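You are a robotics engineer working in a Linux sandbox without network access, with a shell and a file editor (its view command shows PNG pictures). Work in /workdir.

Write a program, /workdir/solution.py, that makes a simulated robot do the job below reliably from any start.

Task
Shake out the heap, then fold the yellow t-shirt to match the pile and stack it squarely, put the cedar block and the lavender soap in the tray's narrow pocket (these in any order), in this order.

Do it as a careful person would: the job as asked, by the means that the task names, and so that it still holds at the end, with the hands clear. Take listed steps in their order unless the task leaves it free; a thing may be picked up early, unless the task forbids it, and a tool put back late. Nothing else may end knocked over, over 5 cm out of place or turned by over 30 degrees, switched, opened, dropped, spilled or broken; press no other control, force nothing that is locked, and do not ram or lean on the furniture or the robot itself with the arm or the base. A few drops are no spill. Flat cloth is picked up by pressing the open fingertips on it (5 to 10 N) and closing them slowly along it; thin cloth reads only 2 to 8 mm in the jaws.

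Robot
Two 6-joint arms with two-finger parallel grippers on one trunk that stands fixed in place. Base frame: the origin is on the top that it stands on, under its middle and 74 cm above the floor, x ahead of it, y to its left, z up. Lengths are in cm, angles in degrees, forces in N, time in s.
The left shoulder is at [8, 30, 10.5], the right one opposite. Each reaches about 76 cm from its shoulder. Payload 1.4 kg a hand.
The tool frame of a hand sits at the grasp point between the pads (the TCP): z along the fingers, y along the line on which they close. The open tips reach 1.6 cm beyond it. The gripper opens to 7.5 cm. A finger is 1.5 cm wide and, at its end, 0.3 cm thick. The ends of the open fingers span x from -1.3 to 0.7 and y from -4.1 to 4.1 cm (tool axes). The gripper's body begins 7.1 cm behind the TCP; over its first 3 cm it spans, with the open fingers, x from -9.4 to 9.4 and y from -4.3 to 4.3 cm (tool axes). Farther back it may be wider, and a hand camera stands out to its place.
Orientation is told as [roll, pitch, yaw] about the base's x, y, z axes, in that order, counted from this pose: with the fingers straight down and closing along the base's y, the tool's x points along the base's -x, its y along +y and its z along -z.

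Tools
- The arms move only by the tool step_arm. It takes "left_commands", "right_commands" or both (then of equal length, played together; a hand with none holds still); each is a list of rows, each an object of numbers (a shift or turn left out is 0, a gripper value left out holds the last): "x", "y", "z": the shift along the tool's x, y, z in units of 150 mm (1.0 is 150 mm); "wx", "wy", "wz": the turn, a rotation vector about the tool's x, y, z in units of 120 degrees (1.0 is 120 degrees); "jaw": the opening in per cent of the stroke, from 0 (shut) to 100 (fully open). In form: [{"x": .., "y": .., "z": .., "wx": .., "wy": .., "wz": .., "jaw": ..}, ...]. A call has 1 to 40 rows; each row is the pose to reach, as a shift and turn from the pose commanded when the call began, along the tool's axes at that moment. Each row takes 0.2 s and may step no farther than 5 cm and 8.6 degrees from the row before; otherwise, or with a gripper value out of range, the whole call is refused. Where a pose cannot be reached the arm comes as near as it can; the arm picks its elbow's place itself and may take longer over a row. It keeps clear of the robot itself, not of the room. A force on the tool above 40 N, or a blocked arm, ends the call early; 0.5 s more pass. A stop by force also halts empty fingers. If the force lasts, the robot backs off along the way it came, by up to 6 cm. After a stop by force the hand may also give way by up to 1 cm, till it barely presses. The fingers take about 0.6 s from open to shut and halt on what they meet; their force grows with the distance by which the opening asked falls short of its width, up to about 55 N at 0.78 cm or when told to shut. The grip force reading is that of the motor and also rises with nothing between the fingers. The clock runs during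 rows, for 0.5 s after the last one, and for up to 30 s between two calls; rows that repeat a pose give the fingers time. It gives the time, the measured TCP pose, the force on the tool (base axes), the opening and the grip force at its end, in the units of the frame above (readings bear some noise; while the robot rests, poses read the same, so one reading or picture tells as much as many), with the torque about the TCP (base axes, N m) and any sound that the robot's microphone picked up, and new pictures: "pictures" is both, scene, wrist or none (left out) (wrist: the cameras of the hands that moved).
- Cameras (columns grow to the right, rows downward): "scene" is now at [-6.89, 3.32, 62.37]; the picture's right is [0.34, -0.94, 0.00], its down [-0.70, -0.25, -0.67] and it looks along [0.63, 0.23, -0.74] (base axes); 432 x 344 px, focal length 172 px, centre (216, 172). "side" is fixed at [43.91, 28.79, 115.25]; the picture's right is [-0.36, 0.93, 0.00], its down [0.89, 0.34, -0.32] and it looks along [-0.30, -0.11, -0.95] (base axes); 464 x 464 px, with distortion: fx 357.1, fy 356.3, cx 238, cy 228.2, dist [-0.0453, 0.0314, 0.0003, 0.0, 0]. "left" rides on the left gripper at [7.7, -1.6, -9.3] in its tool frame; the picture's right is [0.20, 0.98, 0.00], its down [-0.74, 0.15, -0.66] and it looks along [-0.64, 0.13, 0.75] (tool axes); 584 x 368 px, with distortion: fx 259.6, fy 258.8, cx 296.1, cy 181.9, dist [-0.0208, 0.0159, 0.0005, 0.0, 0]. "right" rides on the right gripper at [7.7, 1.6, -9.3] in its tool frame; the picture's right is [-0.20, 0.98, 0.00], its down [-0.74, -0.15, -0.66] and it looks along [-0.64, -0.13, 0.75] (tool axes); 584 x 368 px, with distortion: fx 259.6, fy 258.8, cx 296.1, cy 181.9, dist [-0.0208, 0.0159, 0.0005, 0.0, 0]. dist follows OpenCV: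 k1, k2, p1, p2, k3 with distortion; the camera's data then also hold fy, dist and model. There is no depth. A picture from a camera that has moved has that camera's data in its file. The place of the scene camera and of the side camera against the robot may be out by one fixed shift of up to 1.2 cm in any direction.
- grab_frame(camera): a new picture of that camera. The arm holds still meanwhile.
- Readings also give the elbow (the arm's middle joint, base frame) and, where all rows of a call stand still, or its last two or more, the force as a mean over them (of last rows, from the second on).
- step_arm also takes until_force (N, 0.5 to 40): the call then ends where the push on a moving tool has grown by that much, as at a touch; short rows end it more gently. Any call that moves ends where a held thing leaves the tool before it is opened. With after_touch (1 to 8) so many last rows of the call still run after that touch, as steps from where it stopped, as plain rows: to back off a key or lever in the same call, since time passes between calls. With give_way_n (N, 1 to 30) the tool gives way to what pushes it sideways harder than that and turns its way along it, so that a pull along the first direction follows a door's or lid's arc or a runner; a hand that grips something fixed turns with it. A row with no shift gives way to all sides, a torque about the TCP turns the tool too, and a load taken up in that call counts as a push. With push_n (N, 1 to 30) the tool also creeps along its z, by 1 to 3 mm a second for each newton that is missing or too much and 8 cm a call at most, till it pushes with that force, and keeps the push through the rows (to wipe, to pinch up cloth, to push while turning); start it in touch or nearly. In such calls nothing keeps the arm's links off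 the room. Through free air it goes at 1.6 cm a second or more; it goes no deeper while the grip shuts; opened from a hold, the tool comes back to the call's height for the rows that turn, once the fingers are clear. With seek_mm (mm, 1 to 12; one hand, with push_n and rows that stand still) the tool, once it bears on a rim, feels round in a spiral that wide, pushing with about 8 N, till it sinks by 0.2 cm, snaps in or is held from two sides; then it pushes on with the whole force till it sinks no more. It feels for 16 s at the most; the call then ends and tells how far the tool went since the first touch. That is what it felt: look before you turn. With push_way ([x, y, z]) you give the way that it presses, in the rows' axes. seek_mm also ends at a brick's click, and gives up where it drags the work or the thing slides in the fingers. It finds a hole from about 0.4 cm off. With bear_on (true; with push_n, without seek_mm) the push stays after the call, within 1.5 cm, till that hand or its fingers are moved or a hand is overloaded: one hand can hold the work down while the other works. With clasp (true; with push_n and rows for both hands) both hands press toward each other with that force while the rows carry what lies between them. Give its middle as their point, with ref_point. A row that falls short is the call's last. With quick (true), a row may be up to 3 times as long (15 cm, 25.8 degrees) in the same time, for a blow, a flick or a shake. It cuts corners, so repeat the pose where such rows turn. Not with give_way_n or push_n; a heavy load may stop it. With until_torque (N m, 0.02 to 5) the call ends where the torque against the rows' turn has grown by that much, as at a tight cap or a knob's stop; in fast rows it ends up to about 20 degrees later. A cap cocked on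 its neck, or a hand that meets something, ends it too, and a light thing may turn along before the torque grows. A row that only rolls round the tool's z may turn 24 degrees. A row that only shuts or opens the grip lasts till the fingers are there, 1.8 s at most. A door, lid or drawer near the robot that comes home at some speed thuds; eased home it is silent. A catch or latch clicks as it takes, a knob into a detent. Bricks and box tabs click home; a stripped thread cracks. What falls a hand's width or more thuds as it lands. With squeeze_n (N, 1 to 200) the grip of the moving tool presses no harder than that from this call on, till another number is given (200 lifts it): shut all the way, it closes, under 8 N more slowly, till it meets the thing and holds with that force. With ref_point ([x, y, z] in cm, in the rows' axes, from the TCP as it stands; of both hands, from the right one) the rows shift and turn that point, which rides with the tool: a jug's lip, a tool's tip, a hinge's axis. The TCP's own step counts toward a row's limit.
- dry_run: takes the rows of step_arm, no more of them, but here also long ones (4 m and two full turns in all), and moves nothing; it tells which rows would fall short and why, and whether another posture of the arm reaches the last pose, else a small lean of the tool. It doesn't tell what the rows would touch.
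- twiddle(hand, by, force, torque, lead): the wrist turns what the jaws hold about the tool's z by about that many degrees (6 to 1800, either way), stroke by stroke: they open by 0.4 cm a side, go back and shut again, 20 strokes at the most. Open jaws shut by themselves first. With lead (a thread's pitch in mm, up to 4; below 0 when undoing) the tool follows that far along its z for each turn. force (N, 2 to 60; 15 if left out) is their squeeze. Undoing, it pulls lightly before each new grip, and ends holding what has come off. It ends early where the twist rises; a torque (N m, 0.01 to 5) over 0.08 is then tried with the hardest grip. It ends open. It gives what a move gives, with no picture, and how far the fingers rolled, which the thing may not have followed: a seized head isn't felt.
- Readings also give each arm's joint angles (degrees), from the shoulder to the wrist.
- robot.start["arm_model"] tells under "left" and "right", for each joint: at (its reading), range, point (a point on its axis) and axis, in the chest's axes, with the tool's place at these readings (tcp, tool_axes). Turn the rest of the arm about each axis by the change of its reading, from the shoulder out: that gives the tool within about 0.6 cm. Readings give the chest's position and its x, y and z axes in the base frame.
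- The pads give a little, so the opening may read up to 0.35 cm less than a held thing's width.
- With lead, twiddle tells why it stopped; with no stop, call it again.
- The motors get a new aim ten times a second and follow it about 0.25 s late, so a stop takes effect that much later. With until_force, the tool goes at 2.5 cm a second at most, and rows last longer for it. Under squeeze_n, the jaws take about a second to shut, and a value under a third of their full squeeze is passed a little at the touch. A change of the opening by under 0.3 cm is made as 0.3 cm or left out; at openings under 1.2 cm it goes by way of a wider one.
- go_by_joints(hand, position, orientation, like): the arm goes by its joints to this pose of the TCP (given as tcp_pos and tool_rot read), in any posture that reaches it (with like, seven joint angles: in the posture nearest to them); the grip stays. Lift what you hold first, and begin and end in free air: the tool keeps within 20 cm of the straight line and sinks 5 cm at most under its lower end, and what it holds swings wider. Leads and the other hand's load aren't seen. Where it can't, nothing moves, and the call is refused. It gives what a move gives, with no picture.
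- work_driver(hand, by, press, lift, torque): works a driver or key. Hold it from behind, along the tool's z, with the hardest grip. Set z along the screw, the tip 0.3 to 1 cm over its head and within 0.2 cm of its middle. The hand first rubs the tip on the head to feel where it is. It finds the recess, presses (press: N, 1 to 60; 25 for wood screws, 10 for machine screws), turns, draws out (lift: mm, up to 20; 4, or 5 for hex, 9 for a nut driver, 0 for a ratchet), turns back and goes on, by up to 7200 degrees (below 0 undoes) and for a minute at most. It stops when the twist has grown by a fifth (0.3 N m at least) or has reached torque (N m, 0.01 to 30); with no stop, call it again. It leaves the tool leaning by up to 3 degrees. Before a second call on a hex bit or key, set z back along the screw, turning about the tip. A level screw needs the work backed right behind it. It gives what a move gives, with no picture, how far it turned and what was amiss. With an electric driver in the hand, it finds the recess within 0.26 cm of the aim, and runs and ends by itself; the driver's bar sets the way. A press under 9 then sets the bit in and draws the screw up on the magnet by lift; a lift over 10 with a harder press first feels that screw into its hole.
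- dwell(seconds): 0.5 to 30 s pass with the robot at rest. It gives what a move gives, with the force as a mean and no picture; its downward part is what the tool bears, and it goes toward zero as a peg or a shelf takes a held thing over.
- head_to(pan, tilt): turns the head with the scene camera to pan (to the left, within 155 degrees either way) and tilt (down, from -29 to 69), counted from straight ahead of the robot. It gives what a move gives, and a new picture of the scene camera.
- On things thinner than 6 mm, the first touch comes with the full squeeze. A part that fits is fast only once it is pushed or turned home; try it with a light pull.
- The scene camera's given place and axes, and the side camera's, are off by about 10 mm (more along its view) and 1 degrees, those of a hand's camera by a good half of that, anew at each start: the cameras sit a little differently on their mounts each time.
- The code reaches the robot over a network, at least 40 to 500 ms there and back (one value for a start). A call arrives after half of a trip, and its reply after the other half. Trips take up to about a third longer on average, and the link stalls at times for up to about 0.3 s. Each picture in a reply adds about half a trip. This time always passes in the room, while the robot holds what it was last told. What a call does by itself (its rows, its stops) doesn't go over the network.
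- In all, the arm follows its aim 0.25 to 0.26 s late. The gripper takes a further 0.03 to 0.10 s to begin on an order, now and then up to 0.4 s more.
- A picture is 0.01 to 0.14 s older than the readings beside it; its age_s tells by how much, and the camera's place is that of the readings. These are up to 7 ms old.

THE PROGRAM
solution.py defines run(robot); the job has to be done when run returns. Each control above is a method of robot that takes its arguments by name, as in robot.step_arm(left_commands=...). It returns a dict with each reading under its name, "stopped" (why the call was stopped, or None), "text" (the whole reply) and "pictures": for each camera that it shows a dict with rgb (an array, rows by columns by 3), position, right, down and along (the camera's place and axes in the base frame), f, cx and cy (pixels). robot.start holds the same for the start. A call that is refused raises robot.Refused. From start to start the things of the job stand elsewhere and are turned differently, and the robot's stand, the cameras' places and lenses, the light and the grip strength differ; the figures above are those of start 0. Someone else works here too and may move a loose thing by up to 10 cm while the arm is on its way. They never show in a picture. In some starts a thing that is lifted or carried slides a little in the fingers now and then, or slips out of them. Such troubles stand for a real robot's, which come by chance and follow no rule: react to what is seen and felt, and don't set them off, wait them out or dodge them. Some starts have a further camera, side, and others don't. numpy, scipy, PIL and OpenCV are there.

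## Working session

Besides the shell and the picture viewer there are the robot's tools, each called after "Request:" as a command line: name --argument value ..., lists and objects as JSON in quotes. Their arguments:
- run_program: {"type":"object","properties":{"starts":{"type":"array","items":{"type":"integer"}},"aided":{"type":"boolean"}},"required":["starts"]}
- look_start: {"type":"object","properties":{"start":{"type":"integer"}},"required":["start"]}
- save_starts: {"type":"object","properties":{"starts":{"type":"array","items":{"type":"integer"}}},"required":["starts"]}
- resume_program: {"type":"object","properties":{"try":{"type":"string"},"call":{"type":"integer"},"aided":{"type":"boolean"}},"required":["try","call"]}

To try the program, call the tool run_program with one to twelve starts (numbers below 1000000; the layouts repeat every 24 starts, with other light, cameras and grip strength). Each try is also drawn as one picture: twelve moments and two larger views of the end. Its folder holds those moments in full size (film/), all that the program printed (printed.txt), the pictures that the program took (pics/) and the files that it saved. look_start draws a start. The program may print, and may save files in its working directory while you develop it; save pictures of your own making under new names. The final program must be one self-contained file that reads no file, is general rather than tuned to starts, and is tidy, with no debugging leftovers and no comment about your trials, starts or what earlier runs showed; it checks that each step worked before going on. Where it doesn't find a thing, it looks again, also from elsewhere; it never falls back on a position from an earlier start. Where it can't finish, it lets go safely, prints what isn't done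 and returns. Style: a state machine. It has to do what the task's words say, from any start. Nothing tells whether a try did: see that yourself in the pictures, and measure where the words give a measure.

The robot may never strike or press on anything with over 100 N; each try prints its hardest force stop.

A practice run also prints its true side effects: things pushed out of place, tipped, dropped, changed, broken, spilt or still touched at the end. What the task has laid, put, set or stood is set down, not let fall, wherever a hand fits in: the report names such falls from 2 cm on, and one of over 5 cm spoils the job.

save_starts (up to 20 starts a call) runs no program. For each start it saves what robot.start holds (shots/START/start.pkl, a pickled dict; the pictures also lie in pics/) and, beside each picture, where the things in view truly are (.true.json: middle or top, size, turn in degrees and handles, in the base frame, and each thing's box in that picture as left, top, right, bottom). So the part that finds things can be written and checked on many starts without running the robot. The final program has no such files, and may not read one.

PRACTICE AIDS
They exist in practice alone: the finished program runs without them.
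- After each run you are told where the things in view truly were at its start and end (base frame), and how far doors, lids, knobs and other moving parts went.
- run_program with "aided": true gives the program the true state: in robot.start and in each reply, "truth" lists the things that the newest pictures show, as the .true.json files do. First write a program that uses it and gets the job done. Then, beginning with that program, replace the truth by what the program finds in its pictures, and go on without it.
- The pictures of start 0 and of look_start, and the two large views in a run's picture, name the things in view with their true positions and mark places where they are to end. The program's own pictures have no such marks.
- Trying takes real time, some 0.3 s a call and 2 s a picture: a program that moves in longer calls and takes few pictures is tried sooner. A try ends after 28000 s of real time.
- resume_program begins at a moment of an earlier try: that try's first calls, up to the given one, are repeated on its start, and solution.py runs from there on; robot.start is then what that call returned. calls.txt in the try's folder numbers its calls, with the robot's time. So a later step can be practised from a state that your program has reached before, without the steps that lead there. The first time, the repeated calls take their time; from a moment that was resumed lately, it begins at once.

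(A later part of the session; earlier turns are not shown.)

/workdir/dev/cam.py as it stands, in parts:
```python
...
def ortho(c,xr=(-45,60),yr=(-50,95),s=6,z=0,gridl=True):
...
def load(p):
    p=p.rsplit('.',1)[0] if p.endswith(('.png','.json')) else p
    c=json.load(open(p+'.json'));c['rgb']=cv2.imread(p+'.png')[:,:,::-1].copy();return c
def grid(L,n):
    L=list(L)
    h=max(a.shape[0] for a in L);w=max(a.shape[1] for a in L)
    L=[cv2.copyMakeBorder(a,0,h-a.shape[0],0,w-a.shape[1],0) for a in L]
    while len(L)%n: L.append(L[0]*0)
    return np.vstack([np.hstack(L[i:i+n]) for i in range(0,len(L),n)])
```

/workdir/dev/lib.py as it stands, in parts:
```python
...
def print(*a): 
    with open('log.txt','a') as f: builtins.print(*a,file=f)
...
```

View /workdir/out/a.png

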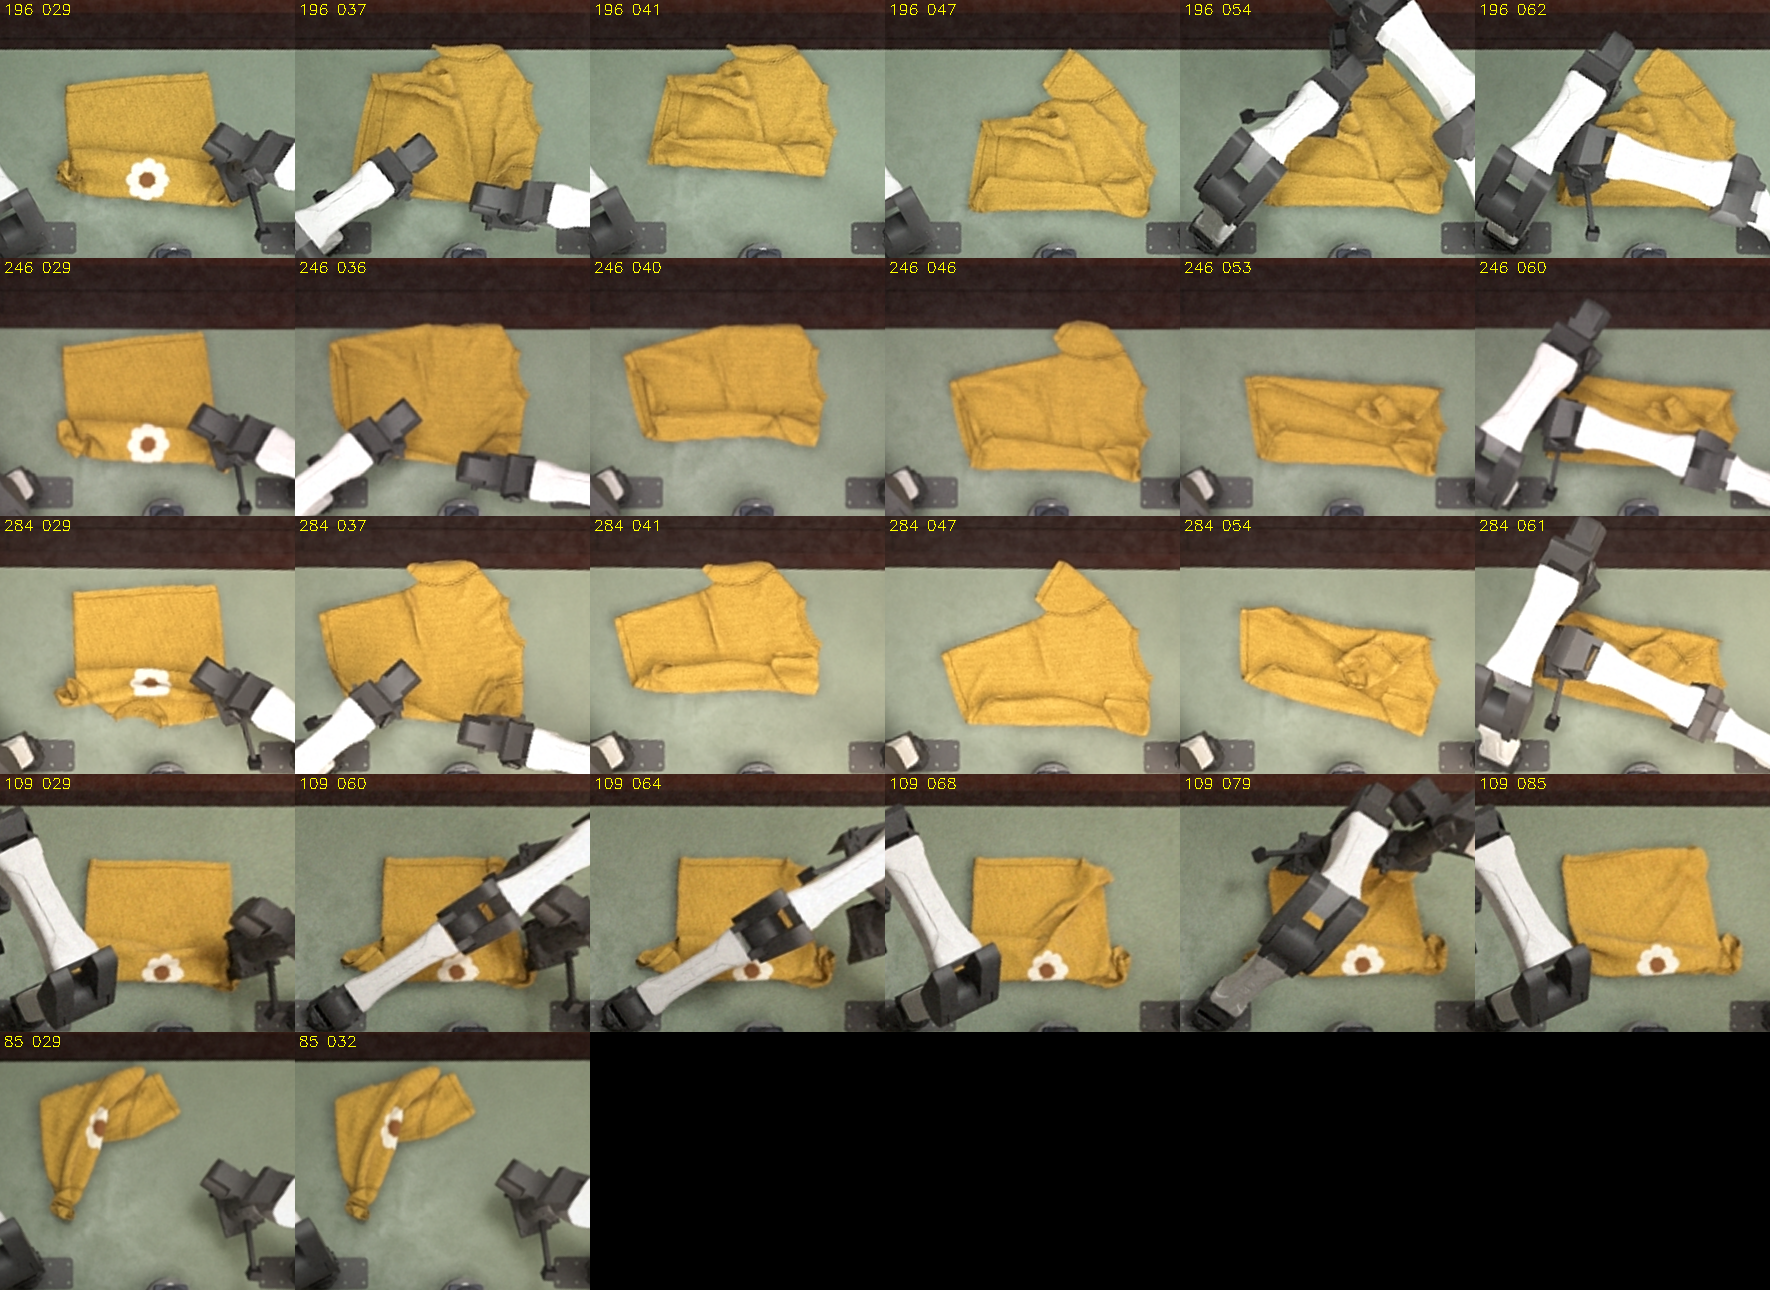

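```bash
cd /workdir; python3 - <<'E'
import re,glob
for d in sorted(glob.glob('runs/014_*'),key=lambda s:int(s.split('start')[1])):
    prev=0;out=[]
    for l in open(d+'/log.txt'):
        m=re.match(r'\[\d+\] step (\S+) t=([\d.]+)',l)
        if not m: continue
        t=float(m.group(2));H=re.findall(r'\| (\w) \[[^\]]*,([-\d.]+)\] \[[^\]]*\] F\[[^\]]*,([-\d]+)\] o([\d.]+) g(\d+)',l)
        if ('pinch' in m.group(1) or 'carry' in m.group(1)) and float(H[0][3])<2:
            k='P' if 'pinch' in m.group(1) else 'c'
            out.append((('\n   %s %.0fs '%(m.group(1).split('/')[0],t-prev)) if k=='P' else ' > ')+' '.join(f"{h}:{'z'+z+'F'+f+' ' if k=='P' else ''}{o}/{g}" for h,z,f,o,g in H))
        prev=t
    print(d[9:],''.join(out))
E
```

```text
start13 
   shake_out 3s l:z2.2F10 0.21/58 r:z2.2F6 0.19/58 > l:0.2/59 r:0.18/58 > l:0.2/58 r:0.19/58
   spread 7s l:z2.4F6 0.37/18 > l:0.33/16 r:0.18/58 > l:0.33/16 r:0.19/58 > l:0.33/15 r:0.18/58
   draw_in 3s l:z1.9F12 0.23/58 r:z2.0F10 0.34/58 > l:0.23/58 r:0.34/58
   fold_far 3s l:z1.7F6 0.2/58 r:z2.2F3 0.28/58 > l:0.2/58 r:0.28/58
   fold_half 3s l:z1.7F5 0.3/57 r:z2.9F3 0.21/58 > l:0.29/58 r:0.21/58
   stack 3s l:z2.5F8 0.19/58 > l:0.18/58 > l:0.18/58
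start37 
   shake_out 7s l:z2.2F9 0.19/58 r:z2.2F7 0.34/15 > l:0.19/58 r:0.26/11 > l:0.19/58 r:0.26/11
   spread 3s l:z2.3F4 0.22/58 > l:0.22/58 r:0.24/10 > l:0.22/58 r:0.24/11 > l:0.22/58 r:0.24/10
   draw_in 3s l:z1.9F10 0.34/58 r:z2.1F10 0.24/58 > l:0.34/58 r:0.24/58
   fold_far 7s l:z1.7F8 0.22/58 r:z2.2F3 0.24/8 > l:0.22/58 r:0.24/8
   fold_half 3s l:z1.7F5 0.31/58 r:z2.8F6 0.24/58 > l:0.31/58 r:0.24/58
   stack 3s l:z2.5F8 0.36/58 > l:0.31/58 > l:0.31/58
start61 
   shake_out 8s l:z2.2F9 0.21/58 r:z2.1F5 0.23/11 > l:0.21/58 r:0.21/10 > l:0.21/58 r:0.21/10
   spread 3s l:z2.3F4 0.27/58 > l:0.25/58 r:0.21/10 > l:0.25/58 r:0.21/10 > l:0.25/58 r:0.21/10
   draw_in 3s l:z2.0F12 0.29/58 r:z2.0F10 0.32/59 > l:0.29/57 r:0.32/58
   fold_far 8s l:z1.7F9 0.21/58 r:z2.2F4 0.25/12 > l:0.21/58 r:0.25/12
   fold_half 8s l:z1.6F9 0.25/58 r:z2.8F6 0.63/11 > l:0.25/58 r:0.61/11
   stack 4s l:z2.6F8 0.55/58 > l:0.53/58 > l:0.53/58
start85 
   shake_out 8s l:z2.2F9 0.22/58 r:z2.2F6 0.19/7 > l:0.22/58 r:0.07/0 > l:0.22/58 r:0.07/0 > l:0.0/44 r:0.07/0
start109 
   shake_out 7s l:z2.2F7 0.21/58 r:z2.2F4 0.37/16 > l:0.21/58 r:0.34/14 > l:0.21/58 r:0.34/13
   spread 7s l:z2.7F7 0.35/15 > l:0.35/16 r:0.34/13 > l:0.35/16 r:0.34/14 > l:0.35/15 r:0.34/14
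   draw_in 4s l:z2.0F12 0.35/58 r:z2.0F14 0.38/58 > l:0.35/58 r:0.38/58
   fold_far 3s l:z1.8F7 0.21/58 r:z2.1F6 0.38/58 > l:0.21/58 r:0.38/58 > l:0.0/40 r:0.0/43
start133 
   shake_out 7s l:z2.2F8 0.22/58 r:z2.2F7 0.42/17 > l:0.21/58 r:0.34/13 > l:0.21/58 r:0.34/14
   spread 3s l:z2.1F5 0.21/58 > l:0.19/58 r:0.27/9 > l:0.21/58 r:0.27/9 > l:0.21/58 r:0.27/9
   draw_in 3s l:z1.9F12 0.22/59 r:z2.0F10 0.34/58 > l:0.22/58 r:0.34/58 > l:0.0/42 r:0.0/42
start157 
   shake_out 7s l:z2.2F9 0.21/58 r:z2.2F6 0.2/10 > l:0.21/58 r:0.01/0
start181 
   shake_out 3s l:z2.2F10 0.18/58 r:z2.2F8 0.18/58 > l:0.18/58 r:0.18/58 > l:0.18/58 r:0.18/58
   spread 8s l:z2.4F8 0.33/18 > l:0.33/18 r:0.18/58 > l:0.33/17 r:0.18/58 > l:0.33/17 r:0.18/58
   draw_in 3s l:z2.0F14 0.33/58 r:z2.1F12 0.41/58 > l:0.33/58 r:0.37/58
   fold_far 3s l:z1.8F7 0.26/58 r:z2.2F2 0.22/58 > l:0.26/58 r:0.22/58
   fold_half 4s l:z2.9F9 0.41/58 r:z1.8F9 0.3/59 > l:0.41/58 r:0.3/58
   stack 8s l:z2.7F5 0.52/12 > l:0.48/10 > l:0.48/10
start196 
   shake_out 8s l:z2.1F10 0.41/19 r:z2.2F7 0.2/55 > l:0.35/16 r:0.18/56 > l:0.35/16 r:0.18/55
   spread 3s l:z1.9F2 0.24/54 > l:0.24/55 r:0.18/55 > l:0.24/55 r:0.18/54 > l:0.24/55 r:0.18/55
   draw_in 3s l:z2.0F11 0.22/55 r:z2.0F9 0.27/55 > l:0.22/55 r:0.27/56
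   fold_far 8s l:z1.8F7 0.2/55 r:z2.0F5 0.31/18 > l:0.2/55 r:0.31/18 > l:0.0/40 r:0.0/42
start218 
start246 
   shake_out 7s l:z2.0F14 0.39/21 r:z2.2F9 0.27/56 > l:0.39/20 r:0.24/56 > l:0.36/20 r:0.24/56
   spread 8s l:z2.0F5 0.36/18 > l:0.36/19 r:0.24/56 > l:0.36/19 r:0.24/56 > l:0.36/19 r:0.21/56
   draw_in 4s l:z2.0F13 0.27/56 r:z2.0F11 0.42/56 > l:0.27/56 r:0.39/56
   fold_far 8s l:z1.6F7 0.24/56 r:z1.9F5 0.33/13 > l:0.24/56 r:0.3/12
   fold_half 4s l:z1.8F8 0.45/56 r:z2.7F6 0.21/56 > l:0.45/56 r:0.21/56
   stack 4s l:z1.6F5 0.42/55 > l:0.42/56 > l:0.42/56
start284 
   shake_out 3s l:z2.2F14 0.18/50 r:z2.2F9 0.18/49 > l:0.18/50 r:0.18/50 > l:0.18/51 r:0.18/51
   spread 7s l:z2.1F4 0.41/19 > l:0.37/17 r:0.18/50 > l:0.37/19 r:0.18/50 > l:0.37/18 r:0.18/50
   draw_in 3s l:z2.1F13 0.22/50 r:z2.2F10 0.22/50 > l:0.22/50 r:0.22/50
   fold_far 7s l:z1.6F9 0.22/50 r:z1.9F4 0.26/7 > l:0.22/50 r:0.26/7
   fold_half 7s l:z1.7F5 0.3/50 r:z3.2F5 0.41/9 > l:0.3/50 r:0.37/10 > l:0.26/14 > l:0.26/13
```

```bash
cd /workdir; grep -n "def pinch" -A16 dev/mot.py dev/exp009.py | cut -c1-200 | head -40; for s in 13 37 61; do grep -v "^ *shirt\|^\[.*grab" runs/009_start$s/log.txt | grep -A2 "pinch\|close\|shut" | cut -c1-130 | head -24; done; cat dev/shut.sh | head -20
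```

```text
dev/exp009.py:3:def pinch(b,T,op=55,mode=0,z=0.7,pictures=None):
dev/exp009.py-4-    """T: hand->(xy,yaw)"""
dev/exp009.py-5-    b.go({h:[(*g,9,y),(*g,3.5,y)] for h,(g,y) in T.items()},jaw=op,note='over',quick=True,post=1)
dev/exp009.py-6-    if mode==0:   # quick shut
dev/exp009.py-7-        b.go({h:[(*g,2,y),(*g,z,y)] for h,(g,y) in T.items()},post=8,jaw=[op]*4+[0],note='shut',pictures=pictures)
dev/exp009.py-8-    elif mode==1: # ramp in moving rows
dev/exp009.py-9-        b.go({h:[(*g,2,y),(*g,z,y)] for h,(g,y) in T.items()},post=10,jaw=[op]*4+[op*.8,op*.6,op*.4,0],note='shut',pictures=pictures)
dev/exp009.py-10-    else:         # ramp, ease off the press
dev/exp009.py-11-        b.go({h:[(*g,2,y),(*g,z,y)] for h,(g,y) in T.items()},post=4,jaw=[op]*4+[op*.7,op*.4],note='press')
dev/exp009.py-12-        b.go({h:[(*g,z+.4,y),(*g,z+.7,y)] for h,(g,y) in T.items()},jaw=0,post=2,note='shut',pictures=pictures)
dev/exp009.py-13-def shake(b,hs,**k):
dev/exp009.py-14-    D=[-12,-12,0,0,-12,-12,0,0]
dev/exp009.py-15-    b.play({h:[(b.cmd[h][0]+A(0,0,e),b.cmd[h][1]) for e in D] for h in hs},quick=True,note='shake',**k)
dev/exp009.py-16-PARK={'left':(22,42,18,0),'right':(22,-42,18,0)}
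dev/exp009.py-17-def release(b,hs,op=55,side=True):
dev/exp009.py-18-    b.go({h:[b.at[h]+[0,0,3,0,0],b.at[h]+[0,0,8,0,0]] for h in hs},pre=4,jaw=op,note='open')
dev/exp009.py-19-    b.go({h:[PARK[h]] for h in hs},quick=True,post=1,note='park',pictures='scene')
[5] step_arm shut t=10.3 real=84 
      l [23.74, 6.36, 1.99] [1.5, 0.4, -134.4] F [-0.4, -0.7, 9.6] o 0.29 57.9 cmd [23.3  6.7  0.7]
      r [37.28, -5.09, 2.08] [0.6, -0.9, 54.3] F [2.8, 2.1, 7.0] o 0.49 58.5 cmd [37.4 -5.3  0.7]
--
[13] step_arm shut t=29.4 real=260 
      l [46.71, 11.89, 1.85] [0.2, -0.2, -94.5] F [1.3, -0.7, 3.6] o 0.22 57.3 cmd [46.6 11.9  0.7]
      r [44.33, -16.84, 1.82] [0.2, 0.9, -94.7] F [0.4, 0.6, 4.1] o 0.24 57.9 cmd [ 44.2 -17.    0.7]
--
[22] step_arm shut t=53.4 real=498 
      l [17.47, 8.03, 2.35] [-2.5, 0.4, -0.4] F [0.9, -0.5, 10.9] o 0.43 58.6 cmd [17.3  8.8  0.7]
      r [19.01, -17.12, 1.87] [3.1, 0.1, -0.2] F [0.6, 0.6, 9.8] o 0.22 58.3 cmd [ 18.8 -18.1   0.7]
--
[28] step_arm shut t=65.2 real=618 
      l [48.62, 11.94, 1.97] [-1.3, -1.5, -0.2] F [0.9, -0.3, 4.0] o 0.33 52.2 cmd [48.  12.2  0.7]
      r [43.58, -18.12, 1.76] [1.3, -0.9, 0.1] F [3.8, 0.2, 6.6] o 0.24 58.0 cmd [ 43.3 -18.4   0.7]
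[5] step_arm shut t=14.8 real=139 
      l [23.79, 6.51, 2.01] [1.8, 0.8, -134.5] F [0.5, -1.1, 8.4] o 0.29 58.2 cmd [23.3  6.7  0.7]
      r [37.26, -5.15, 2.06] [0.4, -0.8, 54.2] F [2.4, 1.3, 6.7] o 0.62 19.1 cmd [37.4 -5.3  0.7]
--
[13] step_arm shut t=34.5 real=298 
      l [46.42, 12.13, 1.82] [-0.2, 0.1, -93.8] F [-1.6, 0.8, 5.0] o 0.22 58.0 cmd [46.4 12.   0.7]
      r [44.5, -16.91, 1.84] [0.5, 0.9, -94.0] F [1.1, 0.1, 6.2] o 0.19 58.1 cmd [ 44.3 -17.2   0.7]
--
[22] step_arm shut t=55.7 real=504 
      l [20.34, 8.63, 7.83] [0.0, -0.7, -87.3] F [1.6, -1.0, 1.9] o 3.77 0.0 cmd [20.   8.2  0.7]
      r [17.44, -17.44, 7.33] [0.0, -0.5, 90.4] F [0.1, 0.8, 0.6] o 3.79 0.0 cmd [ 17.5 -17.7   0.7]
--
[28] step_arm shut t=64.0 real=519 
      l [19.72, 9.71, 14.91] [-0.7, 0.7, -85.4] F [0.0, -3.0, 2.4] o 0.0 44.7 cmd [49.4 12.5  0.7]
      r [13.0, -14.28, 12.65] [3.3, 2.8, 106.9] F [-0.2, 0.0, 0.9] o 0.0 44.2 cmd [ 44.2 -17.2   0.7]
[6] step_arm shut t=11.7 real=96 
      l [23.65, 6.58, 2.04] [1.7, 0.3, -134.3] F [-1.5, 0.5, 4.4] o 0.29 58.2 cmd [23.3  6.7  1.4]
      r [37.19, -5.09, 2.15] [0.7, -0.9, 54.2] F [-2.0, -1.7, 3.2] o 0.65 13.9 cmd [37.4 -5.3  1.4]
--
[15] step_arm shut t=38.6 real=310 
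      l [46.74, 12.43, 2.0] [0.4, -0.2, -94.5] F [-4.3, 1.9, 0.1] o 0.23 57.2 cmd [46.7 12.2  1.4]
      r [44.24, -16.97, 1.84] [0.2, 0.8, -94.7] F [0.2, -1.1, 2.2] o 0.21 57.4 cmd [ 44.2 -17.    1.4]
--
[25] step_arm shut t=70.9 real=663 
      l [16.93, 7.12, 2.33] [-3.2, 0.2, 1.2] F [0.0, -0.9, 10.5] o 0.59 11.1 cmd [16.5  8.1  1.4]
      r [18.22, -18.25, 1.9] [2.6, 0.0, 1.1] F [0.0, -0.5, 5.4] o 0.29 58.2 cmd [ 18.1 -19.1   1.4]
--
[32] step_arm shut t=85.9 real=775 
      l [47.41, 10.6, 2.1] [-0.9, -0.6, 1.0] F [-6.5, 1.8, 0.5] o 0.57 43.7 cmd [47.2 10.8  1.4]
      r [45.67, -18.12, 1.84] [1.4, -0.7, 1.1] F [-1.0, 0.7, 0.9] o 0.38 7.3 cmd [ 45.5 -18.5   1.4]
for d in runs/$1_start*; do echo ${d##*start} $(awk '/^\[/{for(i=1;i<=NF;i++) if($i~/^t=/){t=substr($i,3); if($3=="shut") printf "| %.1fs ", t-p; p=t; sh=($3=="shut")}} / o /{if(sh) for(i=1;i<=NF;i++) if($i=="o") printf "%s/%d ",$(i+1),$(i+2)}' $d/log.txt); grep -h '>' $d/log.txt | grep -v taken | cut -c1-150; done
```

```bash
cd /workdir; grep -h " o 0\.[0-9]* " runs/00[89]*/log.txt | sed -E 's/.* o (0\.[0-9]+) ([0-9.]+).*/\1 \2/' | awk '{printf "%s/%d ",$1,$2} END{print ""}' | fold -w 200 | head -20
```

```text
0.37/22 0.35/21 0.34/21 0.34/20 0.34/19 0.32/19 0.32/18 0.3/18 0.61/29 0.48/57 0.32/18 0.45/58 0.3/19 0.45/58 0.35/20 0.41/18 0.52/58 0.36/14 0.49/58 0.36/15 0.49/57 0.37/15 0.47/58 0.3/57 0.29/58 0.2
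9/57 0.29/57 0.22/27 0.19/26 0.18/25 0.18/24 0.34/58 0.32/57 0.18/24 0.3/57 0.18/24 0.3/57 0.18/24 0.31/58 0.3/58 0.29/57 0.29/58 0.29/58 0.26/57 0.26/58 0.26/57 0.27/7 0.34/11 0.26/57 0.36/13 0.26/57
 0.38/13 0.26/58 0.3/58 0.3/57 0.26/58 0.26/58 0.33/57 0.3/58 0.3/58 0.3/58 0.3/35 0.3/34 0.3/57 0.26/34 0.26/57 0.26/58 0.22/57 0.43/20 0.34/44 0.38/17 0.31/44 0.36/16 0.31/43 0.36/16 0.31/44 0.29/57
 0.32/57 0.27/58 0.32/57 0.27/58 0.32/57 0.27/58 0.32/58 0.35/21 0.36/25 0.31/20 0.35/24 0.3/19 0.36/24 0.3/18 0.36/25 0.29/58 0.51/46 0.29/57 0.51/45 0.27/57 0.51/45 0.27/58 0.5/43 0.26/57 0.26/57 0.
24/57 0.22/57 0.24/58 0.22/58 0.24/58 0.22/58 0.22/58 0.22/57 0.66/16 0.4/9 0.66/16 0.22/58 0.22/58 0.32/11 0.22/57 0.3/11 0.29/57 0.49/58 0.28/58 0.49/57 0.28/57 0.48/58 0.28/58 0.47/58 0.22/57 0.24/
57 0.18/58 0.23/58 0.18/58 0.23/58 0.18/57 0.23/57 0.18/58 0.23/57 0.43/58 0.22/58 0.43/58 0.22/58 0.33/52 0.24/58 0.32/51 0.24/58 0.4/21 0.53/44 0.37/19 0.51/44 0.37/18 0.51/44 0.35/19 0.5/43 0.29/13
 0.24/51 0.27/12 0.22/52 0.27/12 0.22/51 0.27/12 0.22/52 0.27/13 0.22/50 0.0/44 0.0/42 0.0/44 0.0/41 0.0/44 0.0/44 0.0/44 0.0/44 0.39/17 0.53/42 0.35/16 0.49/39 0.35/15 0.49/39 0.34/14 0.49/39 0.2/58 
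0.34/15 0.18/57 0.33/14 0.18/57 0.33/14 0.18/58 0.42/13 0.3/53 0.42/13 0.3/53 0.0/44 0.0/44 0.0/44 0.0/44 0.3/57 0.67/10 0.3/57 0.67/10 0.3/58 0.67/9 0.26/57 0.63/8 0.15/58 0.26/58 0.15/57 0.26/58 0.1
5/58 0.26/57 0.15/57 0.26/58 0.18/58 0.26/58 0.18/57 0.0/44 0.0/44 0.0/44 0.0/44 0.32/57 0.73/7 0.3/57 0.7/6 0.3/57 0.7/6 0.3/58 0.46/58 0.16/42 0.27/58 0.16/42 0.27/57 0.16/42 0.27/58 0.16/42 0.3/57 
0.27/57 0.3/58 0.24/58 0.0/42 0.0/44 0.0/42 0.0/44 0.36/16 0.49/58 0.35/14 0.48/57 0.35/15 0.47/57 0.35/14 0.46/57 0.37/58 0.14/58 0.34/58 0.14/58 0.34/57 0.14/58 0.34/58 0.14/58 0.28/58 0.29/44 0.28/
58 0.29/43 0.0/44 0.0/44 0.0/44 0.0/44 0.32/57 0.5/57 0.3/58 0.48/57 0.29/58 0.46/57 0.29/58 0.46/57 0.66/8 0.14/57 0.32/57 0.14/58 0.32/57 0.14/58 0.3/58 0.14/57 0.38/6 0.43/5 0.38/6 0.26/58 0.0/44 0
.0/44 0.0/44 0.0/44 0.29/58 0.62/19 0.29/57 0.6/18 0.29/57 0.6/18 0.29/56 0.48/57 0.22/58 0.19/58 0.17/58 0.17/58 0.17/58 0.17/57 0.17/58 0.17/57 0.17/58 0.19/58 0.0/44 0.0/44 0.0/44 0.0/44 0.0/43 0.0
/44 0.29/58 0.65/13 0.27/58 0.63/13 0.25/57 0.63/13 0.25/58 0.63/11 0.23/57 0.21/57 0.21/56 0.21/58 0.21/56 0.21/58 0.21/56 0.21/58 0.21/55 0.19/58 0.59/11 0.29/58 0.55/7 0.29/58 0.57/43 0.38/7 0.57/4
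3 0.38/6 0.3/58 0.49/58 0.28/57 0.48/58 0.28/58 0.48/58 0.28/58 0.46/58 0.19/57 0.24/57 0.16/57 0.23/57 0.17/58 0.23/57 0.17/58 0.23/58 0.16/58 0.23/58 0.0/44 0.0/41 0.0/44 0.0/41 0.0/44 0.0/44 0.0/43
 0.0/44 
```

```bash
cd /workdir/dev; grep -c "fell short" ../runs/014_start{13,37,61,181,246,284}/log.txt | tr '\n' ' '; python3 - <<'E'
from cam import *
L=[]
for f in ('014_start181/pics/047_side','014_start61/pics/047_side','014_start181/pics/054_side','014_start246/pics/053_side'):
    a=ortho(load('/workdir/runs/'+f),xr=(8,56),yr=(-28,28),s=14,z=.4,gridl=True); L.append(a)
cv2.imwrite('/workdir/out/a.png',grid(L,2))
E
```

```text
../runs/014_start13/log.txt:1 ../runs/014_start37/log.txt:1 ../runs/014_start61/log.txt:1 ../runs/014_start181/log.txt:1 ../runs/014_start246/log.txt:3 ../runs/014_start284/log.txt:1 
```

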